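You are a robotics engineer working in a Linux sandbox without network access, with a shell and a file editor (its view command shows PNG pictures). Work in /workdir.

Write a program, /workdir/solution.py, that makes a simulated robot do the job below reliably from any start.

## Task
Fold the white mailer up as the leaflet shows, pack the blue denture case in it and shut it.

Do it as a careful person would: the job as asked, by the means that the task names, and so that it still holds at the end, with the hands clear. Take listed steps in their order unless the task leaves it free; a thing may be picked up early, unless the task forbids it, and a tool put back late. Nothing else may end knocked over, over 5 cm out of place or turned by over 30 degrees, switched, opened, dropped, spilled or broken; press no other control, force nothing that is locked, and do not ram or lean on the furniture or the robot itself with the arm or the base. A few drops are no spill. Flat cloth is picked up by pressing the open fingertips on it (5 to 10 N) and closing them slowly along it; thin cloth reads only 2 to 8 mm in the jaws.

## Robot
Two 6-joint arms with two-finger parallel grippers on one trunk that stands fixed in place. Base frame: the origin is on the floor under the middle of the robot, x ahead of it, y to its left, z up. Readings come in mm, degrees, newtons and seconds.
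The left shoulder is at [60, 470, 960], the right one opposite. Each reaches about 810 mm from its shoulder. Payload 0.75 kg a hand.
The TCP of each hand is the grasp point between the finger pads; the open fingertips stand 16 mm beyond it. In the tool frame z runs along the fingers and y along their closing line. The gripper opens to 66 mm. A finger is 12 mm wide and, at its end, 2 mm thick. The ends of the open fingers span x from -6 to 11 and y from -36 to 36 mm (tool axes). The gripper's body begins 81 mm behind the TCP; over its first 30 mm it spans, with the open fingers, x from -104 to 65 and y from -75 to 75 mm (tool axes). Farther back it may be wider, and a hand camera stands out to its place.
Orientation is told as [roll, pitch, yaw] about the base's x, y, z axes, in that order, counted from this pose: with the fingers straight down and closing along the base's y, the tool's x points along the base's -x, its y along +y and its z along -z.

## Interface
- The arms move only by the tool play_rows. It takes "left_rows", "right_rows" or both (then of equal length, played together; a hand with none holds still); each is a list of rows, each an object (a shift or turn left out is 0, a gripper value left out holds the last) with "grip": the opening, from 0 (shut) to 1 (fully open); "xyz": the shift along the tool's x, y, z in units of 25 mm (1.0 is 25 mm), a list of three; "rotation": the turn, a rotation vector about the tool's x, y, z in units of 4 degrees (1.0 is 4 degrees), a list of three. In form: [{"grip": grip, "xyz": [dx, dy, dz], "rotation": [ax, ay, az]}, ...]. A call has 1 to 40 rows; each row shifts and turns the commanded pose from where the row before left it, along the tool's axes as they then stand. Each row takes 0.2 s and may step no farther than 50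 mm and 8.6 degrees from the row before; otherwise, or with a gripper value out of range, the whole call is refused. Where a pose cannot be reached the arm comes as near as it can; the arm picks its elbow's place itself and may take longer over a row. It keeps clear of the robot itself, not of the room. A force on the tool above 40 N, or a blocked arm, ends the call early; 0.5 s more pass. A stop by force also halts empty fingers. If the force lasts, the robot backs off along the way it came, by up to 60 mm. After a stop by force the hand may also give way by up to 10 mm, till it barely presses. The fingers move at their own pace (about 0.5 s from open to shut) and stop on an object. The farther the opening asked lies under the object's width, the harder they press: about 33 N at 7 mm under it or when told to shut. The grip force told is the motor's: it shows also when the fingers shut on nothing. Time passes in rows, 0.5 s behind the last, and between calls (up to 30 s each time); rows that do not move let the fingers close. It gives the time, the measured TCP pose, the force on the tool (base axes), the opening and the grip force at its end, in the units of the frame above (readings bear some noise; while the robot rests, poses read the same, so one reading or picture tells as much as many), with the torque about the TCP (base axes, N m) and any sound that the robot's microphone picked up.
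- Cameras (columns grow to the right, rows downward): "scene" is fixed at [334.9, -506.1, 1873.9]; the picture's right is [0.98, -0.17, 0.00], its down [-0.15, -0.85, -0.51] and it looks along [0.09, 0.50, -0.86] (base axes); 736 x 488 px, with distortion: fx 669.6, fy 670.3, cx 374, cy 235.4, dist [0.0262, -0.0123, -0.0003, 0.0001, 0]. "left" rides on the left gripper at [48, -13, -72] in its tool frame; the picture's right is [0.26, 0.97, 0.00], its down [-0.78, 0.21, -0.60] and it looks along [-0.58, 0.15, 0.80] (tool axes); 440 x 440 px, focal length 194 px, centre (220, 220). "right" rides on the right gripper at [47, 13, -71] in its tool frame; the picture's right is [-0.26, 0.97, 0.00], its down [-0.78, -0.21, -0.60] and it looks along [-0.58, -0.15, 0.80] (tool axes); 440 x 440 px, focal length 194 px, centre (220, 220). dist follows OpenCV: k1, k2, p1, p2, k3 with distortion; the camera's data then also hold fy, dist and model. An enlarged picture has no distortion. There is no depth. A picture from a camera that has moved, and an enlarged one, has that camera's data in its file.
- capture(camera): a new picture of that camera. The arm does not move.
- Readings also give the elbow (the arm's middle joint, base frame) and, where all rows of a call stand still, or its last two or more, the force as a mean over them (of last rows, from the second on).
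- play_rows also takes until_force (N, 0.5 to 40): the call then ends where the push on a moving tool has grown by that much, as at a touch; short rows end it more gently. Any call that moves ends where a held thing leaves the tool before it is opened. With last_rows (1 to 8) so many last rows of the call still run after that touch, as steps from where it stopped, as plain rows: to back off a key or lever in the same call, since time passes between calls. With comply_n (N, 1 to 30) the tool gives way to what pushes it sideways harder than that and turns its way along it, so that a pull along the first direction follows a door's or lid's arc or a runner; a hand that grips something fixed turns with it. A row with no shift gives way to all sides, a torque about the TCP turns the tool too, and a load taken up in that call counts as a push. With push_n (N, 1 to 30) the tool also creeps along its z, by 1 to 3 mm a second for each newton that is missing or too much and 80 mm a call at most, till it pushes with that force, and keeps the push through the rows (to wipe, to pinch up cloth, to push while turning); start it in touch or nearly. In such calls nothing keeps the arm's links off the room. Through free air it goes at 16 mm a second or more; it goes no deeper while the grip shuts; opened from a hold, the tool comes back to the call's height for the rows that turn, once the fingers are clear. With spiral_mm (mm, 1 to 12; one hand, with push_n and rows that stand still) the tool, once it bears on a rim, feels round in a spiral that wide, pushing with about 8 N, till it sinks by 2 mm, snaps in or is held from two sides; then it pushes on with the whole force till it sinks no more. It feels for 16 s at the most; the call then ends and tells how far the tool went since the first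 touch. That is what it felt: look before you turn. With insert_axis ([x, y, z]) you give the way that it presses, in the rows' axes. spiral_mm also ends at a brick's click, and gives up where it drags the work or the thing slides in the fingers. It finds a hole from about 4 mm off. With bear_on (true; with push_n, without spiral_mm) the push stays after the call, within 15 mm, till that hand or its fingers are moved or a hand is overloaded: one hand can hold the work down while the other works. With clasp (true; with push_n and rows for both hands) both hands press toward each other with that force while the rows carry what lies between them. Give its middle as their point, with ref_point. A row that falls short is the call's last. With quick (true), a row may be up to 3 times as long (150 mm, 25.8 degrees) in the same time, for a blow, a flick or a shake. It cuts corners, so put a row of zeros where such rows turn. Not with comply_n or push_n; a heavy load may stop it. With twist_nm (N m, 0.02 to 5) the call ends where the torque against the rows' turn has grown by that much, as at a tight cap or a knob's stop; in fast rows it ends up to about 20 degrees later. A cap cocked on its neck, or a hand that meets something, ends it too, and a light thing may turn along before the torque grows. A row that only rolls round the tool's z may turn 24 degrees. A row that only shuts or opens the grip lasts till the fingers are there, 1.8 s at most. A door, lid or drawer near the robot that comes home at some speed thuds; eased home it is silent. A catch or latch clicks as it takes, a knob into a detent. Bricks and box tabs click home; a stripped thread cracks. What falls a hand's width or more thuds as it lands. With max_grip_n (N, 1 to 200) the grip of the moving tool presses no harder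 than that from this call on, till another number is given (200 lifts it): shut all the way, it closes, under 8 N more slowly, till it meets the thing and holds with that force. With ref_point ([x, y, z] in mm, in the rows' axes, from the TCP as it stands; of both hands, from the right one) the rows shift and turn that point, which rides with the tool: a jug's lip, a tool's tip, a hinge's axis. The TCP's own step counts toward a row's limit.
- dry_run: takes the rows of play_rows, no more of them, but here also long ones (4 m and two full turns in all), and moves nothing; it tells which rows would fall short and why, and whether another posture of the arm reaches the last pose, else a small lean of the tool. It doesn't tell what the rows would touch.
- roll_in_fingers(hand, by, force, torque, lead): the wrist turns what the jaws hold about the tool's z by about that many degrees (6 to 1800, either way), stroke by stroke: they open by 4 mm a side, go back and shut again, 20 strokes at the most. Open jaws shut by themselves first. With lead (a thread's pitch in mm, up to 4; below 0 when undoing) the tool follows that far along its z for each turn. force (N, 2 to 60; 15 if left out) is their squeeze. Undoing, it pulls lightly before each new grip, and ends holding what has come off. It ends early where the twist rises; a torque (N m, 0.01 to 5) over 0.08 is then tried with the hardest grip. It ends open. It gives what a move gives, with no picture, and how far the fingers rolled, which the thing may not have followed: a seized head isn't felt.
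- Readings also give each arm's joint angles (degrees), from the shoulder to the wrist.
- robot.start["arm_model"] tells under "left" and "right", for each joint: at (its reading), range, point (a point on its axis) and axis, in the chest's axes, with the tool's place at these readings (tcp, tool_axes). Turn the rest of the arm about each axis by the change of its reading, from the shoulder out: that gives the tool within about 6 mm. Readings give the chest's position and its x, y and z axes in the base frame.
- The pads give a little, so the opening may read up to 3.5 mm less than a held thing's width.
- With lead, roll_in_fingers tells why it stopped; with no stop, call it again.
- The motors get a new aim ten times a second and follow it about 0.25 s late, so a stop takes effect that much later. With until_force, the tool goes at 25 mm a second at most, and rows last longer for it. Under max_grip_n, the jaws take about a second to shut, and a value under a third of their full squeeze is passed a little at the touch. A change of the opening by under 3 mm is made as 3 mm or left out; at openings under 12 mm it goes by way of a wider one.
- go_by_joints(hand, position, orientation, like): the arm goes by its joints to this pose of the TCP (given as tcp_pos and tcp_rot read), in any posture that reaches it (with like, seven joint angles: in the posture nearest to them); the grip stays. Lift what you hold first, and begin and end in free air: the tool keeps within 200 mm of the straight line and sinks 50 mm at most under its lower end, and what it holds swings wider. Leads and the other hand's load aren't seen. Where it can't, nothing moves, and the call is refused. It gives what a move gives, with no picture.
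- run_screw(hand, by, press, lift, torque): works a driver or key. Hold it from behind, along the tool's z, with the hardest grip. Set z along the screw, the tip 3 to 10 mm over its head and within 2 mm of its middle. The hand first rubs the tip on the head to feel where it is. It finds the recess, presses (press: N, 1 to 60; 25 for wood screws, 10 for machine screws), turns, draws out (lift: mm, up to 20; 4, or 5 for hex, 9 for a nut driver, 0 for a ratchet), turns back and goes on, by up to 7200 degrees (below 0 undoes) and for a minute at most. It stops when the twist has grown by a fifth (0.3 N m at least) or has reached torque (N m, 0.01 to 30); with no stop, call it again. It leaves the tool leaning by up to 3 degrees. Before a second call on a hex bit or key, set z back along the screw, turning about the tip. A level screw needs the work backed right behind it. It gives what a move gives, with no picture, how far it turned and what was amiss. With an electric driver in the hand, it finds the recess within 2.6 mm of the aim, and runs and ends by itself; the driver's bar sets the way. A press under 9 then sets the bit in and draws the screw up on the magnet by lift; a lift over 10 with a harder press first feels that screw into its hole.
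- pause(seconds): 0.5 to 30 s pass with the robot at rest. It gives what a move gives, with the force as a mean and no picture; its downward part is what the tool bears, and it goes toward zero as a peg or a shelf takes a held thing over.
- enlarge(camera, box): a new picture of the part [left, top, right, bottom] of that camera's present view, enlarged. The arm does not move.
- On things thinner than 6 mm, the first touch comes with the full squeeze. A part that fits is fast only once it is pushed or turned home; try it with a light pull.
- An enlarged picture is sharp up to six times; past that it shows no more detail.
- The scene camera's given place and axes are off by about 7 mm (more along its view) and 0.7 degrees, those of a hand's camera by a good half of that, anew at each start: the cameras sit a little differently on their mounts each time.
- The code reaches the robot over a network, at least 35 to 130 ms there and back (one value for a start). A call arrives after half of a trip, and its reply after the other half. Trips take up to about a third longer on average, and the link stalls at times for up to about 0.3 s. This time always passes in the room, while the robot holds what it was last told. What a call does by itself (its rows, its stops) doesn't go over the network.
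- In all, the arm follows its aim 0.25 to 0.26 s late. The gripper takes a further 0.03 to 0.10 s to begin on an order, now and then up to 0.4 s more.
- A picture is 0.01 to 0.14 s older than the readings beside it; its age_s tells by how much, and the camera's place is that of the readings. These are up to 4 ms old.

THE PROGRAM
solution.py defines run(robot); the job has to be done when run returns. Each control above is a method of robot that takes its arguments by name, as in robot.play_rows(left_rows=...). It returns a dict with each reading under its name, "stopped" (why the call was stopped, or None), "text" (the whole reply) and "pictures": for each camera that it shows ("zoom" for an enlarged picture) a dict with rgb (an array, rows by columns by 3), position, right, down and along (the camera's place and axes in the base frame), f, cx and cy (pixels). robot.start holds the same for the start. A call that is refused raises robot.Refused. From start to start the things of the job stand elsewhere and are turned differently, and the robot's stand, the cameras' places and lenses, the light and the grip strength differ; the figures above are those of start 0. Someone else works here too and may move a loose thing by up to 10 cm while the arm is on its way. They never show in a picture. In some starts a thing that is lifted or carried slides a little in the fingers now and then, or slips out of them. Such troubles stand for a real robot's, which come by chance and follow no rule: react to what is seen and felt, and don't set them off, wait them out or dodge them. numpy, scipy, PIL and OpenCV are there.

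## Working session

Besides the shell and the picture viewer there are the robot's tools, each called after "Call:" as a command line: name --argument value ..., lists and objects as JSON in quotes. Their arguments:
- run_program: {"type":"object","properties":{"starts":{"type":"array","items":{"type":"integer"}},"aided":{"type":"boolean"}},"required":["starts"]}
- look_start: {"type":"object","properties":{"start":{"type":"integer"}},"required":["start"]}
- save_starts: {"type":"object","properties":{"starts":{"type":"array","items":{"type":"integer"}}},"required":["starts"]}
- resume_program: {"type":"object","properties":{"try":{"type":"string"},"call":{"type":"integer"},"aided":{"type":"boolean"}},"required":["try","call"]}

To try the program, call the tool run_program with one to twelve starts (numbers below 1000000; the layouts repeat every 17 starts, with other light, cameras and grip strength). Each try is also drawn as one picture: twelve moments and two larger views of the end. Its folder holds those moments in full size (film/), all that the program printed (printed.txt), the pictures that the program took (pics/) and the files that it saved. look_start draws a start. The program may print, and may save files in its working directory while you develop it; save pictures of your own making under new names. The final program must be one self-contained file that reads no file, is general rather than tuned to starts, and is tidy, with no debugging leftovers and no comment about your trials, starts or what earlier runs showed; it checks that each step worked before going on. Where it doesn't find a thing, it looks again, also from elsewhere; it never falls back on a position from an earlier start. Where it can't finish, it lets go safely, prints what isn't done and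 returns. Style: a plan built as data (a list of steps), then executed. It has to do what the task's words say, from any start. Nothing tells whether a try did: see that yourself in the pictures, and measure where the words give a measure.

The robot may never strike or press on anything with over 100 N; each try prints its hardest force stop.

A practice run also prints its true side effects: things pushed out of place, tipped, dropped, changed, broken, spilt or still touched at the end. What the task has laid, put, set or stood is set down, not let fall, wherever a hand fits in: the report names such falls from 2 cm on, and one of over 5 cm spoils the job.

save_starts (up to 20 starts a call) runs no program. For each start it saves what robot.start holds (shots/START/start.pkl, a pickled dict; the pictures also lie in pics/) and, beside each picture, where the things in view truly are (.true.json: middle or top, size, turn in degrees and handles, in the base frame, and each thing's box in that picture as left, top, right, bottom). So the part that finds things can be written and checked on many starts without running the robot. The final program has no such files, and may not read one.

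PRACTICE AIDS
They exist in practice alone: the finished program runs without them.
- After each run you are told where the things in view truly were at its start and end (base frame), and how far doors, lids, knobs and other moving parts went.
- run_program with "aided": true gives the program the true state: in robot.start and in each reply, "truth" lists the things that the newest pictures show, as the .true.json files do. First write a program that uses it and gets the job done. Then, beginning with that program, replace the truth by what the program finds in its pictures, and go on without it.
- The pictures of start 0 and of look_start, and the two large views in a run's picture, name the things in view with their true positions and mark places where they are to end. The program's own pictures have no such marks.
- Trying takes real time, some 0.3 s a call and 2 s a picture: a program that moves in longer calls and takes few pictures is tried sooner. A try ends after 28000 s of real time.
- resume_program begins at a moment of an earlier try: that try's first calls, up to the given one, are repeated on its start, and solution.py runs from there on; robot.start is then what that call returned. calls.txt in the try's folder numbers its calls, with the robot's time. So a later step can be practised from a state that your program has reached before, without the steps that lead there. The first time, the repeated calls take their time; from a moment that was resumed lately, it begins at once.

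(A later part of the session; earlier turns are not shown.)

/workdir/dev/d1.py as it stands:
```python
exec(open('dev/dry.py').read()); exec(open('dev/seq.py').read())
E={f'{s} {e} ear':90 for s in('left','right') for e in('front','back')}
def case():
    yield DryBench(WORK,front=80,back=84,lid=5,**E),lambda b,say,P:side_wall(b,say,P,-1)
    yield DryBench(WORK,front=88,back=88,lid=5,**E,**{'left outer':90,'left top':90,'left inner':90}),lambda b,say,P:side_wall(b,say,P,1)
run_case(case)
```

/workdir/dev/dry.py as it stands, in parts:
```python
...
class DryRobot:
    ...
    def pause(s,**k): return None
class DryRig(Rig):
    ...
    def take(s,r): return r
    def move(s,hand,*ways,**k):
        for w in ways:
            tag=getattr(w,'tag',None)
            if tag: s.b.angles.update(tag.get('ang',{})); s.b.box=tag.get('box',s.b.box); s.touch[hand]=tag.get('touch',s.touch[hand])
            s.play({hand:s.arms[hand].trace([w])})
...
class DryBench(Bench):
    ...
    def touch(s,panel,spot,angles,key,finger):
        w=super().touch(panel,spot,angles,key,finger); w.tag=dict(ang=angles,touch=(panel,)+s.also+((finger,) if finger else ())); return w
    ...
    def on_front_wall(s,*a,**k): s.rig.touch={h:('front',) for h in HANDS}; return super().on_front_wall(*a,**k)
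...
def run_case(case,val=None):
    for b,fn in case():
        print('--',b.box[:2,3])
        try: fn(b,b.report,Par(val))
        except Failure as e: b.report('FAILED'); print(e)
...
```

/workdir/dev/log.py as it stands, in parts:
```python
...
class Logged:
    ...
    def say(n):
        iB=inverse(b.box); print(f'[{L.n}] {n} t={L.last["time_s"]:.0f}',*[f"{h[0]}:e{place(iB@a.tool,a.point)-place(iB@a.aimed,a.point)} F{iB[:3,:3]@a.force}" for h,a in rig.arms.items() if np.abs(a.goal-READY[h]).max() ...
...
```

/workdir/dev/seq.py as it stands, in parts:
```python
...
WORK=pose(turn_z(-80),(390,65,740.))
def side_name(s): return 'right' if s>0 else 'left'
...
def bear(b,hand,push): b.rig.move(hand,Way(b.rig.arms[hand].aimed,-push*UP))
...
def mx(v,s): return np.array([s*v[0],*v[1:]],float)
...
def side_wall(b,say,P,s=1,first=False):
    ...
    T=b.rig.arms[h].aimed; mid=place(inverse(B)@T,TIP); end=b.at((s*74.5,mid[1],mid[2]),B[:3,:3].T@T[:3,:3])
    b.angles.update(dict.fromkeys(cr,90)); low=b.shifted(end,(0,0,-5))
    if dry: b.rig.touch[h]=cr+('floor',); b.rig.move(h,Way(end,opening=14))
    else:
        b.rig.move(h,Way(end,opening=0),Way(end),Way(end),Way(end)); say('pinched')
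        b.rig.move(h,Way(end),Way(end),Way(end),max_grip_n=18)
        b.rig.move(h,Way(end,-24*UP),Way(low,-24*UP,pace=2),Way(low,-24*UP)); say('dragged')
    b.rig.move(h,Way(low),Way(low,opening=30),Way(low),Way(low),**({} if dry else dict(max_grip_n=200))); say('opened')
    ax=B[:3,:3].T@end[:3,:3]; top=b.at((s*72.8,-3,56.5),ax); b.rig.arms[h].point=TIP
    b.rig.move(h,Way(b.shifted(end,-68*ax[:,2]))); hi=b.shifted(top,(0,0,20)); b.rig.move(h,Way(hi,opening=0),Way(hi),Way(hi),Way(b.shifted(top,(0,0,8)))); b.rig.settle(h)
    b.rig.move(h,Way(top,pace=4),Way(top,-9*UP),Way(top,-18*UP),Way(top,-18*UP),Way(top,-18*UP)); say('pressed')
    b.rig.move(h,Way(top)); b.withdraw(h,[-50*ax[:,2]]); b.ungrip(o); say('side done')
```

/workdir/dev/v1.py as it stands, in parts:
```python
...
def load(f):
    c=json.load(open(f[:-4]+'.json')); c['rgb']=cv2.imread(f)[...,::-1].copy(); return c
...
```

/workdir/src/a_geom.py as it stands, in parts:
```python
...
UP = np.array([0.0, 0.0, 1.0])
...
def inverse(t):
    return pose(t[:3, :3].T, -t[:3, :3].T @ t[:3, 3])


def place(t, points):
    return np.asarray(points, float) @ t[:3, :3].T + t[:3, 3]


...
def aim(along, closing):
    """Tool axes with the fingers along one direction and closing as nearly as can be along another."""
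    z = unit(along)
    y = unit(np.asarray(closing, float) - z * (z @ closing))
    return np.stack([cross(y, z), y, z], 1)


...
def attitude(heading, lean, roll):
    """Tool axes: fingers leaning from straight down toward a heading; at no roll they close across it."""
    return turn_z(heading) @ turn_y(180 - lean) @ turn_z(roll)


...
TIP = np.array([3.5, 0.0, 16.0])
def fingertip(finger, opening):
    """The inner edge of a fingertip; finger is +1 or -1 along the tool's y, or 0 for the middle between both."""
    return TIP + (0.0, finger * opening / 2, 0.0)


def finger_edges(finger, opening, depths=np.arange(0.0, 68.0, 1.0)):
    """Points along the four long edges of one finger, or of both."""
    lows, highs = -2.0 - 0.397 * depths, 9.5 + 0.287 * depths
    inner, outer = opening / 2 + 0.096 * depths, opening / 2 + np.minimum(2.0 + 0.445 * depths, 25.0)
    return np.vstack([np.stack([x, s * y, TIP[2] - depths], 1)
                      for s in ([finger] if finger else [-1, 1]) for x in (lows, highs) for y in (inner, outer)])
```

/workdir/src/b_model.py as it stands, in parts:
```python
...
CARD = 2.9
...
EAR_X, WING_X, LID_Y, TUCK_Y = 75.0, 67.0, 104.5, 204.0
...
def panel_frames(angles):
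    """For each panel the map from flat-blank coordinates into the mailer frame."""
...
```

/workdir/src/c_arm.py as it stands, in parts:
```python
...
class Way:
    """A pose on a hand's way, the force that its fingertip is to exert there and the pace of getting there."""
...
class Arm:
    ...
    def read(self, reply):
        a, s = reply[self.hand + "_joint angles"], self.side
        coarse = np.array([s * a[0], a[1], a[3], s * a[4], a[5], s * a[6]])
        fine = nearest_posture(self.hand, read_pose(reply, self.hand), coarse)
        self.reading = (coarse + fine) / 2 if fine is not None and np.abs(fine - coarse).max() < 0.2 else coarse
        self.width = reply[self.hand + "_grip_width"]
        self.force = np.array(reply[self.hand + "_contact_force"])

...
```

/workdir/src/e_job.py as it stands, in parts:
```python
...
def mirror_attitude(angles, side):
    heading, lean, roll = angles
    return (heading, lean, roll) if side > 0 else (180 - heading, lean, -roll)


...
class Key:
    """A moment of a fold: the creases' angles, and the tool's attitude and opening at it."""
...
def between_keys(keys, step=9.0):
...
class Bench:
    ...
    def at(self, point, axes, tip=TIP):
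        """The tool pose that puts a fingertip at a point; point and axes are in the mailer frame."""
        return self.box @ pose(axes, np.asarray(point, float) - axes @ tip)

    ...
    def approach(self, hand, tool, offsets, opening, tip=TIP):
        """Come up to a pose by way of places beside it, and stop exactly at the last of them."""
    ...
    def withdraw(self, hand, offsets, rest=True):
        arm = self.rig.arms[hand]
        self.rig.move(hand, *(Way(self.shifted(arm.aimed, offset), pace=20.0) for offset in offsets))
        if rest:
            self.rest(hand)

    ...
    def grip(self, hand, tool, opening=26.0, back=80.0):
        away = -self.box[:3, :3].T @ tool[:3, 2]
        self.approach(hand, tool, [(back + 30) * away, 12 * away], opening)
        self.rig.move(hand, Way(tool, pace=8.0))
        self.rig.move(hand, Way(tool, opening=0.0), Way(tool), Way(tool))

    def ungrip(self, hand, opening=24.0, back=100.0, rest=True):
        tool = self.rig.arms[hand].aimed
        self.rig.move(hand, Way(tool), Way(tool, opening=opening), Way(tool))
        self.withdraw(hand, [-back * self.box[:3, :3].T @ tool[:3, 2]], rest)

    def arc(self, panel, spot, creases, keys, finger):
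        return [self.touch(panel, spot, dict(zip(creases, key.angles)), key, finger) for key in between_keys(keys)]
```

Call:
resume_program --try "028_start10" --call 187 --aided true

```text
start 10: the program ran to its end; ended at 500 s after 87 calls; force stops 0; side effects: none; picture: runs/039_start10/film.png
truly, at the start (base frame, mm): white mailer middle [429.0, 57.0, 741.0], turned -40.0 degrees; blue denture case middle [570.0, -127.0, 754.0], turned 92.0 degrees; white mailer inside top [431.0, 60.0, 743.0], turned -40.0 degrees; white mailer left back ear middle [404.0, 178.0, 741.0], turned to 0.0 degrees (shut 90.0, open 0.0); white mailer left wall top middle [325.0, 144.0, 741.0], turned to 0.0 degrees (shut 90.0, open 0.0); white mailer left outer wall middle [348.0, 125.0, 741.0], turned to -0.0 degrees (shut 90.0, open 0.0); white mailer left inner wall middle [303.0, 163.0, 741.0], turned to 0.0 degrees (shut 90.0, open 0.0); white mailer left lid wing middle [463.0, 231.0, 741.0], turned to 0.0 degrees (shut 90.0, open 0.0); white mailer back wall middle [479.0, 117.0, 741.0], turned to -0.0 degrees (shut 90.0, open 0.0); white mailer left front ear middle [305.0, 61.0, 741.0], turned to -0.0 degrees (shut 90.0, open 0.0); white mailer lid middle [528.0, 175.0, 741.0], turned to -0.0 degrees (shut 90.0, open 0.0); white mailer front wall middle [379.0, -2.0, 741.0], turned to 0.0 degrees (shut 90.0, open 0.0); white mailer tuck flap middle [575.0, 231.0, 741.0], turned to -0.0 degrees (shut 90.0, open 0.0); white mailer right front ear middle [454.0, -64.0, 741.0], turned to -0.0 degrees (shut 90.0, open 0.0); white mailer right back ear middle [552.0, 53.0, 741.0], turned to 0.0 degrees (shut 90.0, open 0.0); white mailer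 right lid wing middle [594.0, 120.0, 741.0], turned to 0.0 degrees (shut 90.0, open 0.0)
truly, at the end (base frame, mm): white mailer middle [384.0, 68.0, 741.0], turned -78.0 degrees; blue denture case middle [570.0, -129.0, 754.0], turned 94.0 degrees; white mailer inside top [388.0, 69.0, 743.0], turned -78.0 degrees; white mailer left lid wing middle [410.0, 161.0, 844.0], turned to 2.2 degrees (shut 90.0, open 0.0); white mailer tuck flap middle [418.0, 75.0, 916.0], turned to 0.0 degrees (shut 90.0, open 0.0); white mailer left wall top middle [369.0, 141.0, 795.0], turned to 76.9 degrees (shut 90.0, open 0.0); white mailer left outer wall middle [368.0, 145.0, 768.0], turned to 89.6 degrees (shut 90.0, open 0.0); white mailer lid middle [428.0, 77.0, 844.0], turned to 8.9 degrees (shut 90.0, open 0.0); white mailer left inner wall middle [370.0, 138.0, 770.0], turned to 102.1 degrees (shut 90.0, open 0.0); white mailer left back ear middle [398.0, 147.0, 767.0], turned to 89.5 degrees (shut 90.0, open 0.0); white mailer left front ear middle [340.0, 135.0, 767.0], turned to 89.5 degrees (shut 90.0, open 0.0); leaflet middle [621.0, 400.0, 873.0], turned -53.0 degrees; white mailer back wall middle [435.0, 78.0, 768.0], turned to 89.4 degrees (shut 90.0, open 0.0); white mailer front wall middle [334.0, 57.0, 768.0], turned to 89.1 degrees (shut 90.0, open 0.0); white mailer right lid wing middle [445.0, -7.0, 845.0], turned to 1.0 degrees (shut 90.0, open 0.0); white mailer right wall top middle [400.0, -6.0, 795.0], turned to 81.3 degrees (shut 90.0, open 0.0)
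truly, parts that move: white mailer left back ear turns from 90 (shut) to 0 (open) degrees: 0 at the start, 0 to 92.1 on the way, 89.5 at the end; white mailer left wall top turns from 90 (shut) to 0 (open) degrees: 0 at the start, 0 to 94.4 on the way, 76.9 at the end; white mailer left outer wall turns from 90 (shut) to 0 (open) degrees: -0 at the start, -0 to 90.7 on the way, 89.6 at the end; white mailer left inner wall turns from 90 (shut) to 0 (open) degrees: 0 at the start, 0 to 110.7 on the way, 102.1 at the end; white mailer left lid wing turns from 90 (shut) to 0 (open) degrees: 0 at the start, 0 to 2.2 on the way, 2.2 at the end; white mailer back wall turns from 90 (shut) to 0 (open) degrees: -0 at the start, -0 to 89.9 on the way, 89.4 at the end; white mailer left front ear turns from 90 (shut) to 0 (open) degrees: -0 at the start, -0 to 97.1 on the way, 89.5 at the end; white mailer lid turns from 90 (shut) to 0 (open) degrees: -0 at the start, -0 to 10 on the way, 8.9 at the end
pinched 8.5 2.5 [-3.4, 5.5, 6.1] [-1.7, -0.3, 16.0] [90.0, 69.4, 110.7, 1.0, 1.3, 1.4]
   >> 35 ['heard: click']
dragged 9.2 2.5 [4.1, 0.9, 21.7] [-0.2, 2.0, 16.1] [89.6, 82.6, 97.8, 1.0, 1.3, 1.4]
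pressed 0.0 2.4 [5.1, -0.8, 15.1] [-0.3, 1.7, 16.8] [89.5, 94.4, 84.8, 0.9, 1.3, 1.4]
[49] end t=438 [387.0, 64.0, 741.0] y-77.0 t0 bw=89 fw=90 lbe=89 lfe=90 liw=102 llw=2 low=90 lwt=77 lid=10 rbe=89 rfe=99 riw=1 row=1 rwt=1
pinched 1.9 8.8 [0.3, 0.6, 15.2] [-2.6, -3.2, 6.5] [89.6, 76.9, 102.1, 90.0, 70.1, 110.0]
   >> 73 ['heard: click']
dragged 1.9 9.4 [0.8, -0.9, 12.3] [0.8, -2.0, 24.5] [89.6, 76.9, 102.1, 89.6, 80.2, 100.2]
pressed 1.9 0.0 [0.5, 1.1, 12.5] [3.3, 1.6, 19.2] [89.6, 76.9, 102.1, 89.5, 81.3, 97.9]
[87] end t=500 [384.0, 68.0, 741.0] y-78.0 t0 bw=89 fw=89 lbe=90 lfe=90 liw=102 llw=2 low=90 lwt=77 lid=9 rbe=89 rfe=89 riw=98 rlw=1 row=90 rwt=81
```

```bash
cd /workdir; cat > dev/lg.py <<'EOF'
import pickle,sys
run,a,b=sys.argv[1],int(sys.argv[2]),int(sys.argv[3]); keys=sys.argv[4:]
import glob
for e in pickle.load(open(glob.glob(f'runs/{run}*/log.pkl')[0],'rb')):
    if a<=e['n']<=b and 'left_grip_width' in e['reply']:
        r=e['reply']; T={t['name'].replace('white mailer ',''):t for t in r.get('truth',[])}
        print(e['n'],[k[0]+str(len(v)) for k,v in e['kw'].items() if 'rows' in k],r['left_grip_width'],r['right_grip_width'],r['left_contact_force'],r['right_contact_force'],T.get('white mailer',{}).get('centre'),[T.get(k,{}).get('now') for k in keys])
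EOF
python3 dev/lg.py 039 40 49 'left wall top' 'front wall' 'back wall'; python3 dev/lg.py 039 78 87 'right wall top' 'front wall'
```

```text
40 ['l1'] 0.0 2.5 [-2.6, 2.6, 0.1] [0.5, 2.0, 16.5] [393.0, 60.0, 742.0] [81.5, 87.7, 88.3]
41 ['l1'] 0.0 2.5 [2.0, -3.4, -1.0] [0.0, 0.8, 17.2] [393.0, 60.0, 742.0] [81.5, 87.7, 88.3]
42 ['l6'] 0.0 2.4 [5.1, -0.8, 15.1] [-0.3, 1.7, 16.8] [392.0, 61.0, 741.0] [94.4, 87.4, 88.5]
43 ['l1'] 0.0 2.4 [0.3, -0.7, 0.0] [-1.3, 0.8, 17.8] [392.0, 61.0, 742.0] [91.5, 87.5, 88.5]
44 ['l3'] 0.0 2.7 [-0.1, 0.0, -1.3] [-0.2, 3.5, 15.2] [386.0, 70.0, 753.0] [76.8, 89.8, None]
45 ['l21'] 0.0 1.9 [2.1, -1.1, 0.1] [0.5, 1.5, 14.2] [386.0, 65.0, 744.0] [76.8, 89.8, 88.6]
46 ['r3'] 0.0 24.0 [3.3, -0.9, 1.3] [2.0, 1.3, 0.0] [387.0, 64.0, 741.0] [76.8, 89.8, 88.6]
47 ['r5'] 0.0 24.0 [1.6, -1.7, 1.1] [3.1, 4.3, -1.2] [387.0, 64.0, 741.0] [76.8, 89.8, 88.6]
48 ['r18'] 0.0 24.0 [1.9, -1.4, 0.3] [2.6, 2.2, 1.9] [387.0, 64.0, 741.0] [76.8, 89.8, 88.6]
78 ['r1'] 1.9 0.0 [0.2, 0.6, 13.9] [-1.8, -0.5, -0.9] [383.0, 68.0, 742.0] [79.4, 89.0]
79 ['r1'] 1.9 0.0 [0.8, -0.3, 13.3] [0.3, 0.2, -2.1] [383.0, 68.0, 742.0] [79.4, 89.0]
80 ['r6'] 1.9 0.0 [0.5, 1.1, 12.5] [3.3, 1.6, 19.2] [383.0, 68.0, 741.0] [81.3, 88.8]
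81 ['r1'] 1.9 0.0 [-0.1, 1.1, 14.5] [-1.7, -1.7, 3.2] [383.0, 68.0, 741.0] [81.3, 88.8]
82 ['r3'] 1.9 0.0 [-0.8, 0.5, 13.5] [3.3, 5.0, -1.9] [383.0, 68.0, 742.0] [81.3, 88.9]
83 ['r25'] 1.9 0.0 [0.4, -0.1, 13.1] [2.4, 1.7, 2.1] [383.0, 68.0, 742.0] [81.3, 89.0]
84 ['l3'] 23.8 0.0 [1.0, -1.2, 0.3] [1.5, 0.5, 2.9] [384.0, 68.0, 741.0] [81.3, 89.1]
85 ['l5'] 23.8 0.0 [2.9, -1.3, -1.2] [1.9, 1.2, 1.0] [384.0, 68.0, 741.0] [81.3, 89.1]
86 ['l21'] 23.8 0.0 [-0.4, -0.9, -1.8] [1.6, 0.3, 1.1] [384.0, 68.0, 741.0] [81.3, 89.1]
```

```bash
cd /workdir; python3 - <<'EOF'
s=open('dev/seq.py').read()
a=s.index("    ax=B[:3,:3].T@end[:3,:3]; top=")
s=s[:a]+'''    ax=B[:3,:3].T@end[:3,:3]; b.withdraw(h,[-80*ax[:,2]],rest=False)
    press_top(b,say,P,s); b.withdraw(h,[(0,0,0),(0,0,10),mx((30,0,50),s)]); b.ungrip(o); say('side done')
def press_top(b,say,P,s,force=20):
    h=side_name(s); ax=attitude(*mirror_attitude(P('T',(175,48,0),(8,3,5)),s)); E=(finger_edges(0,0,np.arange(0,40,.5))-TIP)@ax.T+(s*62,P('ty',-12,5),0)
    top=b.at((s*62,P('ty',-12,5),56.3-E[(s*E[:,0]>70)&(s*E[:,0]<80),2].min()),ax)
    b.approach(h,top,[mx((20,0,50),s),(0,0,8)],0); b.rig.move(h,Way(top,pace=4),Way(top,-force/2*UP),*[Way(top,-force*UP)]*3); say('pressed')
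def wing(b,say,P,s=1):
    h=side_name(s); n=h+' wing'; spot=(s*94,P('v',138,2)); m=lambda A:mirror_attitude(A,s); l0=b.angles['lid']
    A0,A1,A2=P('W0',(200,50,40),(5,3,8)),P('W1',(170,52,30),(8,4,12)),P('W2',(150,56,30),(8,4,12))
    keys=[Key((-6,l0),m(A0)),Key((15,l0+8),m(A0),0,1),Key((90,l0),m(A1),0,2),Key((156,-7),m(A2),0,2)]
    ways=b.arc(n,spot,(n,'lid'),keys,0)
    b.approach(h,ways[0].tool,[mx((70,10,40),s),mx((40,8,15),s),(0,5,0)],0); say('at wing')
    for k in range(0,len(ways),5): b.rig.move(h,*ways[k:k+5]); say('wing')
    b.rig.take(b.rig.robot.pause(seconds=8))
    b.rig.move(h,*b.arc(n,spot,(n,'lid'),[Key((156,-7),m(A2)),Key((90,0),m(A1)),Key((76,0),m(A1))],0)); b.angles.update({n:88,'lid':0})
    b.withdraw(h,[mx((20,0,15),s),mx((70,-10,50),s)]); say('wing off')
def wings(b,say,P):
    for s in(-1,1):
        o=side_name(-s); b.grip(o,b.on_front_wall(-s*P('gx',30,4),89,s*P('sway',15,4),-s,44),20); bear(b,o,15); say('grip')
        wing(b,say,P,s); b.ungrip(o,20); say('ungrip')
def hold_side(b,say,P,s=-1):
    h=side_name(s); A=mirror_attitude(P('H',(180,36,0),(8,3,5)),s); ax=attitude(*A); op=P('hop',30,0)
    low=((finger_edges(0,op,np.zeros(1))-TIP)@ax.T)[:,2].min(); top=b.at((s*76.5,P('hy',-5,5),56-low),ax)
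    if hasattr(b.rig,'touch'): b.rig.touch[h]=(h+' top',h+' outer',h+' inner')
    b.approach(h,top,[mx((30,0,50),s),(0,0,8)],op); b.rig.move(h,Way(top,pace=4),Way(top,-8*UP),Way(top,-16*UP)); say('holding')
def on_tuck(b,lid,tuck,s,P):
    F=panel_frames({**b.angles,'lid':lid,'tuck':tuck})['tuck']; sw=np.radians(P('tsway',0,6))
    w=Way(b.at(place(F,(s*P('tx',10,5),TUCK_Y+20,CARD/2)),aim(F[:3,:3]@(np.sin(sw),-np.cos(sw),0),-s*F[:3,2]),TIP),pace=12); w.tag=dict(ang=dict(lid=lid,tuck=tuck),touch=('tuck',)); return w
def tuck(b,say,P,s=1):
    h=side_name(s); l0=b.angles['lid']; l1=P('l1',-6,2)
    if hasattr(b.rig,'touch'): b.rig.touch[h]=('tuck',)
    b.grip(h,on_tuck(b,l0,0,s,P).tool,40,20); say('tuck gripped')
    ways=[on_tuck(b,l0+(l1-l0)*t,105*t,s,P) for t in np.linspace(0,1,15)]
    for k in(0,5,10): b.rig.move(h,*ways[k:k+5]); say('tuck')
    b.rig.take(b.rig.robot.pause(seconds=8))
    b.rig.move(h,*[on_tuck(b,l1+(0-l1)*t,105-45*t,s,P) for t in np.linspace(0,1,7)]); b.angles.update(lid=0,tuck=60)
    b.ungrip(h,40,50,rest=False); say('tuck off')
def shut(b,say,P,s=1):
    h=side_name(s); A=lambda l:mirror_attitude((90,l,P('roll',90,0)),s); x=s*P('sx',20,4); l0,t0=b.angles['lid'],b.angles['tuck']
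    f=-int(np.sign(attitude(*A(0))[1,1]))
    keys=[Key((l0,t0-12),A(10),66),Key((12,110),A(10),66,2),Key((45,116),A(10),66,2),Key((62,116),A(10),66,2),Key((68,112),A(10),66,2)]
    ways=b.arc('tuck',(x,TUCK_Y+27),('lid','tuck'),keys,f)
    b.approach(h,ways[0].tool,[(0,-10,40),(0,0,5)],66,fingertip(f,66)); say('over tuck')
    for k in range(0,len(ways),3): b.rig.move(h,*ways[k:k+3]); say('shutting')
    b.also=('tuck','lid'); T=ways[-1].tool; ax=b.box[:3,:3].T@T[:3,:3]; tip=place(inverse(b.box)@T,fingertip(f,66)); F=panel_frames({**b.angles,'lid':68})['lid']
    op=float(np.clip(-place(inverse(F),tip)[2]/((F[:3,:3].T@(-f*ax[:,1]))[2]),30,66)); v=place(inverse(F),tip-f*op*ax[:,1])[1]; print('take over',op,v)
    b.rig.move(h,*[Way(b.at(tip,ax,fingertip(f,o)),ways[-1].push,opening=o) for o in np.linspace(66,op,4)]); say('taken over')
    b.rig.arms[h].point=fingertip(-f,66)
    keys=[Key((69,),A(10),op,1),Key((70,),A(2),66,2),Key((80,),A(0),66,4),Key((90,),A(-3),66,6)]
    ways=[b.touch('lid',(x,v),dict(lid=k.angles[0],tuck=100 if k.angles[0]<85 else 90),k,-f) for k in between_keys(keys,5)]
    for w in ways: b.rig.move(h,w,w); say('down')
    for F_ in(12,20,28): b.rig.move(h,*[Way(ways[-1].tool,-F_*UP)]*3); say(f'push {F_}')
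    b.withdraw(h,[(0,0,0),(0,0,8)],rest=False); say('off'); b.withdraw(h,[(0,0,80)]); say('shut')
'''
open('dev/seq.py','w').write(s)
EOF
cat > dev/d2.py <<'EOF'
exec(open('dev/dry.py').read()); exec(open('dev/seq.py').read())
E={f'{s} {e}':90 for s in('left','right') for e in('front ear','back ear','outer','top','inner')}
Wg={'left wing':90,'right wing':90}
def fin(b,say,P): hold_side(b,say,P); tuck(b,say,P); shut(b,say,P)
def case():
    yield DryBench(WORK,front=89,back=89,lid=7,**E),wings
    yield DryBench(WORK,front=89,back=89,lid=0,**E,**Wg),fin
run_case(case)
EOF
python3 dev/d2.py | cut -c1-170; python3 dev/d1.py | cut -c1-200 | egrep 'pressed|done|FAIL|cannot'
```

```text
-- [390.  65.]
grip           r body=16 | q [ 56.  46.  71.  12.  53. 130.]
at wing        l leaf=44 body=17 fing=8 | q [-19.  34. 100. -63.  58.  82.]
wing           l !body=2(OTHER rail/tuck@4/5) | q [-20.  31. 106. -66.  56.  85.]
wing           l !body=4(OTHER rail/tuck@0/5) sing=43 | q [-24.  26. 118. -85.  43.  96.]
wing           l body=10 sing=32 | q [ -31.   23.  125. -111.   32.  111.]
wing           l body=20 arms=58 sing=27 | q [ -37.   23.  126. -138.   27.  125.]
wing           l fing=7 arms=41 joint=13 sing=26 | q [ -41.   24.  125. -162.   26.  139.]
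wing off       l fing=7 arms=41 joint=13 sing=26 | q [-25. -22. 112.  -0.  75.   0.]
ungrip         r  | q [ 25. -22. 112.   0.  75.   0.]
grip           l sing=34 !body=-6(rail/left wing@26/31) | q [ -52.   29.  104.  -11.   34. -143.]
at wing        r !joint=4(q2@15/16) !body=-6(OTHER rail/left wing@0/16) fing=8 | q [ 32.  66.  35.  51.  81. -57.]
wing           r !body=-6(OTHER rail/left wing@2/5) !joint=6(q2@0/5) | q [ 33.  58.  52.  52.  75. -64.]
wing           r !body=-7(OTHER rail/left wing@1/5) joint=15 | q [ 35.  47.  75.  62.  56. -71.]
wing           r !body=-7(OTHER rail/left wing@3/5) sing=40 | q [ 39.  41.  87.  74.  40. -77.]
wing           r !body=-8(OTHER rail/left wing@4/5) arms=58 sing=28 | q [ 43.  39.  92.  88.  28. -81.]
wing           r !body=-8(OTHER rail/left wing@0/4) fing=7 arms=41 sing=20 | q [ 46.  40.  92. 105.  20. -90.]
wing off       r !body=-8(OTHER rail/left wing@3/30) fing=7 arms=41 sing=20 | q [ 25. -22. 112.   0.  75.   0.]
ungrip         l !body=-6(rail/left wing@0/29) sing=34 | q [-25. -22. 112.   0.  75.   0.]
-- [390.  65.]
holding        l sing=26 fing=5 | q [-36.  23. 119. -68.  26. 104.]
the right arm cannot reach its work
pressed        l !body=7(rail/left wing@23/28) fing=7 plate=37 !arms=19(rail@0/28) sing=29 | q [ -36.   25.  125. -110.   30.  141.]
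side done      r !body=7(rail/left wing@0/50) fing=7 arms=75 sing=29 | q [ 25. -22. 112.   0.  75.   0.]
pressed        r !body=6(rail/right wing@24/28) fing=4 !arms=19(rail@0/28) joint=23 sing=38 | q [  43.   41.   91.   72.   38. -108.]
side done      l !body=6(rail/right wing@0/48) fing=4 arms=75 sing=25 | q [-25. -22. 112.   0.  75.   0.]
```

```bash
cd /workdir; ls; ls src dev; wc -l src/*.py dev/*.py; cat src/a_geom.py src/b_model.py
```

```text
dev
dump.py
geo.py
mk.sh
pics
rect.py
runs
shots
solution.py
src
start0
dev:
cal1.pkl
cal1.py
cal2.py
cal3.py
cal4.py
chk.py
d1.py
d2.py
dry.py
e1.py
e10.py
e11.py
e12.py
e13.py
e14.py
e15.py
e2.py
e3.py
e4.py
e5.py
e6.py
e7.py
e8.py
e9.py
edge0.py
k1.py
lg.py
lib0.py
log.py
maps.py
mont.py
seq.py
sil.py
v1.py

src:
a_geom.py
b_model.py
c_arm.py
e_job.py
  187 src/a_geom.py
   93 src/b_model.py
  163 src/c_arm.py
  122 src/e_job.py
   26 dev/cal1.py
   27 dev/cal2.py
   27 dev/cal3.py
   19 dev/cal4.py
   54 dev/chk.py
    6 dev/d1.py
    8 dev/d2.py
  137 dev/dry.py
   27 dev/e1.py
   32 dev/e10.py
    8 dev/e11.py
    9 dev/e12.py
    7 dev/e13.py
   16 dev/e14.py
   10 dev/e15.py
   25 dev/e2.py
   15 dev/e3.py
   27 dev/e4.py
   37 dev/e5.py
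   22 dev/e6.py
   22 dev/e7.py
   28 dev/e8.py
   27 dev/e9.py
   16 dev/edge0.py
   13 dev/k1.py
    7 dev/lg.py
  108 dev/lib0.py
   75 dev/log.py
   33 dev/maps.py
   15 dev/mont.py
  187 dev/seq.py
   19 dev/sil.py
   59 dev/v1.py
 1713 total
from dataclasses import dataclass, field

import cv2
import numpy as np
from scipy.spatial.transform import Rotation

HANDS = ("left", "right")
UP = np.array([0.0, 0.0, 1.0])


# ---------------------------------------------------------------- frames

def unit(v):
    v = np.asarray(v, float)
    return v / np.linalg.norm(v)


def wrap(degrees):
    return (np.asarray(degrees) + 180.0) % 360.0 - 180.0


def cross(a, b):
    return np.array([a[1] * b[2] - a[2] * b[1], a[2] * b[0] - a[0] * b[2], a[0] * b[1] - a[1] * b[0]])


def turn(axis, degrees):
    """Rotation matrix about a unit axis."""
    x, y, z = axis
    k = np.array([[0, -z, y], [z, 0, -x], [-y, x, 0]], float)
    a = np.radians(degrees)
    return np.eye(3) + np.sin(a) * k + (1 - np.cos(a)) * k @ k


def turn_y(degrees):
    c, s = np.cos(np.radians(degrees)), np.sin(np.radians(degrees))
    return np.array([[c, 0, s], [0, 1, 0], [-s, 0, c]])


def turn_z(degrees):
    c, s = np.cos(np.radians(degrees)), np.sin(np.radians(degrees))
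    return np.array([[c, -s, 0], [s, c, 0], [0, 0, 1]])


def pose(rotation=np.eye(3), position=(0, 0, 0)):
    t = np.eye(4)
    t[:3, :3], t[:3, 3] = rotation, position
    return t


def inverse(t):
    return pose(t[:3, :3].T, -t[:3, :3].T @ t[:3, 3])


def place(t, points):
    return np.asarray(points, float) @ t[:3, :3].T + t[:3, 3]


def rotation_vector(matrix):
    return np.degrees(cv2.Rodrigues(np.ascontiguousarray(matrix))[0].ravel())


def from_rotation_vector(degrees):
    return cv2.Rodrigues(np.radians(np.asarray(degrees, float)))[0]


def aim(along, closing):
    """Tool axes with the fingers along one direction and closing as nearly as can be along another."""
    z = unit(along)
    y = unit(np.asarray(closing, float) - z * (z @ closing))
    return np.stack([cross(y, z), y, z], 1)


def slant(heading, lean):
    """Direction that leans from straight down toward a heading."""
    h, a = np.radians([heading, lean])
    return np.array([np.cos(h) * np.sin(a), np.sin(h) * np.sin(a), -np.cos(a)])


def attitude(heading, lean, roll):
    """Tool axes: fingers leaning from straight down toward a heading; at no roll they close across it."""
    return turn_z(heading) @ turn_y(180 - lean) @ turn_z(roll)


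def blend(a, b, share):
    step = rotation_vector(a[:3, :3].T @ b[:3, :3])
    return pose(a[:3, :3] @ from_rotation_vector(step * share), a[:3, 3] + (b[:3, 3] - a[:3, 3]) * share)


def gap(a, b):
    """Distance and angle between two poses."""
    return np.linalg.norm(a[:3, 3] - b[:3, 3]), np.linalg.norm(rotation_vector(a[:3, :3].T @ b[:3, :3]))


TOOL_DOWN = np.diag([-1.0, 1.0, -1.0])


def read_pose(reply, hand):
    angles = Rotation.from_euler("xyz", reply[hand + "_tcp_rot"], degrees=True)
    return pose(angles.as_matrix() @ TOOL_DOWN, reply[hand + "_tcp_pos"])


def told_angles(t):
    return Rotation.from_matrix(t[:3, :3] @ TOOL_DOWN).as_euler("xyz", degrees=True)


# ---------------------------------------------------------------- the arms' kinematics

SHOULDER = {"left": np.array([60.0, 470.0, 960.0]), "right": np.array([60.0, -470.0, 960.0])}
UPPER_ARM = np.array([59.5, 0.0, 300.0])
FOREARM = 300.0
WRIST_TO_TCP = 200.0
JOINT_LOW = np.array([-175.0, -104.0, 2.0, -175.0, -105.0, -175.0])
JOINT_HIGH = np.array([175.0, 70.0, 178.0, 175.0, 126.0, 175.0])


def chain(hand, q):
    """Tool pose, and a point and an axis for each joint."""
    base = turn_z(q[0])
    shoulder = SHOULDER[hand]
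    elbow = shoulder + base @ turn_y(q[1]) @ UPPER_ARM
    fore = base @ turn_y(q[1] + q[2])
    wrist = elbow + FOREARM * fore[:, 2]
    rolled = fore @ turn_z(q[3])
    tool = rolled @ turn_y(q[4]) @ turn_z(q[5])
    points = np.array([shoulder, shoulder, elbow, wrist, wrist, wrist])
    axes = np.array([UP, base[:, 1], base[:, 1], fore[:, 2], rolled[:, 1], tool[:, 2]])
    return pose(tool, wrist + WRIST_TO_TCP * tool[:, 2]), points, axes


def forward(hand, q):
    return chain(hand, q)[0]


def postures(hand, t):
    """The two wrist postures that give a tool pose; none where the arm is too short."""
    w = t[:3, 3] - WRIST_TO_TCP * t[:3, 2] - SHOULDER[hand]
    out, upper = np.hypot(w[0], w[1]), np.linalg.norm(UPPER_ARM)
    bend = (w @ w - upper ** 2 - FOREARM ** 2) / (2 * upper * FOREARM)
    if abs(bend) >= 1:
        return []
    bend, offset = np.arccos(bend), np.arctan2(UPPER_ARM[0], UPPER_ARM[2])
    lift = np.arctan2(out, w[2]) - np.arctan2(FOREARM * np.sin(bend), upper + FOREARM * np.cos(bend))
    arm = np.degrees([np.arctan2(w[1], w[0]), lift - offset, bend + offset])
    m = (turn_z(arm[0]) @ turn_y(arm[1] + arm[2])).T @ t[:3, :3]
    a, b, c = np.degrees([np.arctan2(m[1, 2], m[0, 2]), np.arccos(np.clip(m[2, 2], -1, 1)),
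                          np.arctan2(m[2, 1], -m[2, 0])])
    return [np.r_[arm, a, b, c], np.r_[arm, wrap(a + 180), -b, wrap(c + 180)]]


def nearest_posture(hand, t, near):
    options = [near + wrap(q - near) for q in postures(hand, t)]
    return min(options, key=lambda q: np.abs(q - near).sum()) if options else None


def joint_torques(hand, q, point, force):
    _, points, axes = chain(hand, q)
    return (axes * np.cross((point - points) / 1000.0, force)).sum(1)


def gravity_torques(hand, q):
    tool, points, axes = chain(hand, q)
    shoulder, elbow, wrist = points[0], points[2], points[3]
    masses = ((0.8, shoulder + 0.68 * (elbow - shoulder), 2), (0.74, elbow + 0.62 * (wrist - elbow), 3),
              (0.85, wrist + 80 * tool[:3, 2], 5))
    total = np.zeros(6)
    for mass, centre, joints in masses:
        lever = (centre - points[:joints]) / 1000.0
        total[:joints] += 9.81 * mass * (axes[:joints, 1] * lever[:, 0] - axes[:joints, 0] * lever[:, 1])
    return total


# ---------------------------------------------------------------- the fingers

TIP = np.array([3.5, 0.0, 16.0])


def fingertip(finger, opening):
    """The inner edge of a fingertip; finger is +1 or -1 along the tool's y, or 0 for the middle between both."""
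    return TIP + (0.0, finger * opening / 2, 0.0)


def finger_edges(finger, opening, depths=np.arange(0.0, 68.0, 1.0)):
    """Points along the four long edges of one finger, or of both."""
    lows, highs = -2.0 - 0.397 * depths, 9.5 + 0.287 * depths
    inner, outer = opening / 2 + 0.096 * depths, opening / 2 + np.minimum(2.0 + 0.445 * depths, 25.0)
    return np.vstack([np.stack([x, s * y, TIP[2] - depths], 1)
                      for s in ([finger] if finger else [-1, 1]) for x in (lows, highs) for y in (inner, outer)])


# ---------------------------------------------------------------- the mailer
# Mailer frame: origin on the bench under the middle of the floor panel, x toward the right wall,
# y toward the lid, z up. Outlines run anticlockwise on the flat blank.

CARD = 2.9
FLOOR_X, FLOOR_Y, WALL = 78.2, 51.5, 53.0
EAR_X, WING_X, LID_Y, TUCK_Y = 75.0, 67.0, 104.5, 204.0
TOP_X, INNER_X, INNER_END = 131.3, 138.2, 190.6


def mirrored(points, sx=1, sy=1):
    points = np.array(points, float) * (sx, sy)
    return points if sx * sy > 0 else points[::-1]


def both_halves(right_half):
    return np.vstack([mirrored(right_half), mirrored(right_half, -1)])


def mailer_panels():
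    """name: (parent, point on the crease, direction away from the crease, outline)."""
    notch = [(10.6 * np.sin(a), -105.2 + 10.6 * np.cos(a)) for a in np.radians([15, 45, 70, 90])]
    corner = [(43 + 20.7 * np.cos(a), 231 + 20.7 * np.sin(a)) for a in np.radians([0, 22, 45, 68, 90])]
    ear = [(EAR_X, 55.3), (119.2, 55.3), (123.5, 59.6), (123.5, 87.8), (97.6, 102.0), (EAR_X, 103.5)]
    wing = [(WING_X, 107.7), (76, 108.7), (84.3, 112.7), (94.3, 122), (104.2, 134.5), (112.5, 149),
            (112.5, 182.2), (WING_X, 198.7)]
    panels = {
        "floor": (None, (0, 0), (1, 0), both_halves([(FLOOR_X, -FLOOR_Y), (FLOOR_X, FLOOR_Y)])),
        "front": ("floor", (0, -FLOOR_Y), (0, -1), both_halves(notch + [(76.2, -105.2), (76.2, -FLOOR_Y)])),
        "back": ("floor", (0, FLOOR_Y), (0, 1), both_halves([(76.2, FLOOR_Y), (76.2, LID_Y)])),
        "lid": ("back", (0, LID_Y), (0, 1), both_halves([(68.8, LID_Y), (68.8, 205.0)])),
        "tuck": ("lid", (0, TUCK_Y), (0, 1), both_halves([(63.7, TUCK_Y)] + corner)),
    }
    for side, s in (("left", -1), ("right", 1)):
        outer = [(FLOOR_X, -53.2), (132.9, -53.2), (132.9, 53.2), (FLOOR_X, 53.2)]
        top = [(TOP_X, -49.7), (INNER_X, -49.4), (INNER_X, 49.4), (TOP_X, 49.7)]
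        inner = [(INNER_X, -49.4), (INNER_END, -46.4), (INNER_END, 46.4), (INNER_X, 49.4)]
        panels[side + " outer"] = ("floor", (s * FLOOR_X, 0), (s, 0), mirrored(outer, s))
        panels[side + " top"] = (side + " outer", (s * TOP_X, 0), (s, 0), mirrored(top, s))
        panels[side + " inner"] = (side + " top", (s * INNER_X, 0), (s, 0), mirrored(inner, s))
        panels[side + " front ear"] = ("front", (s * EAR_X, 0), (s, 0), mirrored(ear, s, -1))
        panels[side + " back ear"] = ("back", (s * EAR_X, 0), (s, 0), mirrored(ear, s))
        panels[side + " wing"] = ("lid", (s * WING_X, 0), (s, 0), mirrored(wing, s))
    return panels


PANELS = mailer_panels()
CREASES = tuple(name for name in PANELS if name != "floor")
SLOTS = [mirrored([(70.1, -11), (70.1, 11), (74.7, 11), (74.7, -11)], s) for s in (-1, 1)]


def panel_frames(angles):
    """For each panel the map from flat-blank coordinates into the mailer frame."""
    frames = {}
    for name, (parent, point, away, _) in PANELS.items():
        if parent is None:
            frames[name] = np.eye(4)
            continue
        r = turn((away[1], -away[0], 0), angles.get(name, 0.0))
        pivot = np.array([point[0], point[1], CARD / 2])
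        frames[name] = frames[parent] @ pose(r, pivot - r @ pivot)
    return frames


def inside_outline(outline, points):
    a, b = outline[:, None], np.roll(outline, -1, 0)[:, None]
    x, y = points[None, :, 0], points[None, :, 1]
    spans = (a[..., 1] > y) != (b[..., 1] > y)
    at = a[..., 0] + (y - a[..., 1]) * (b[..., 0] - a[..., 0]) / (b[..., 1] - a[..., 1] + 1e-9)
    return (spans & (x < at)).sum(0) % 2 == 1


def on_blank(points):
    return np.any([inside_outline(p[3], points) for p in PANELS.values()], 0)


def outline_samples(spacing=5.0):
    """Points along every panel's outline: panel index, point, outward normal, and whether the edge is a cut one."""
    rows = []
    loops = [(i, p[3]) for i, p in enumerate(PANELS.values())] + [(0, slot) for slot in SLOTS]
    for index, loop in loops:
        for a, b in zip(loop, np.roll(loop, -1, 0)):
            length = np.linalg.norm(b - a)
            count = max(1, int(length / spacing))
            normal = np.array([b[1] - a[1], a[0] - b[0]]) / length
            rows += [(index, *(a + (b - a) * (k + 0.5) / count), *normal) for k in range(count)]
    rows = np.array(rows)
    panel, points, normals = rows[:, 0].astype(int), rows[:, 1:3], rows[:, 3:5]
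    beyond = points + 0.8 * normals
    in_slot = np.any([inside_outline(slot, beyond) for slot in SLOTS], 0)
    return panel, points, normals, ~on_blank(beyond) | in_slot
```

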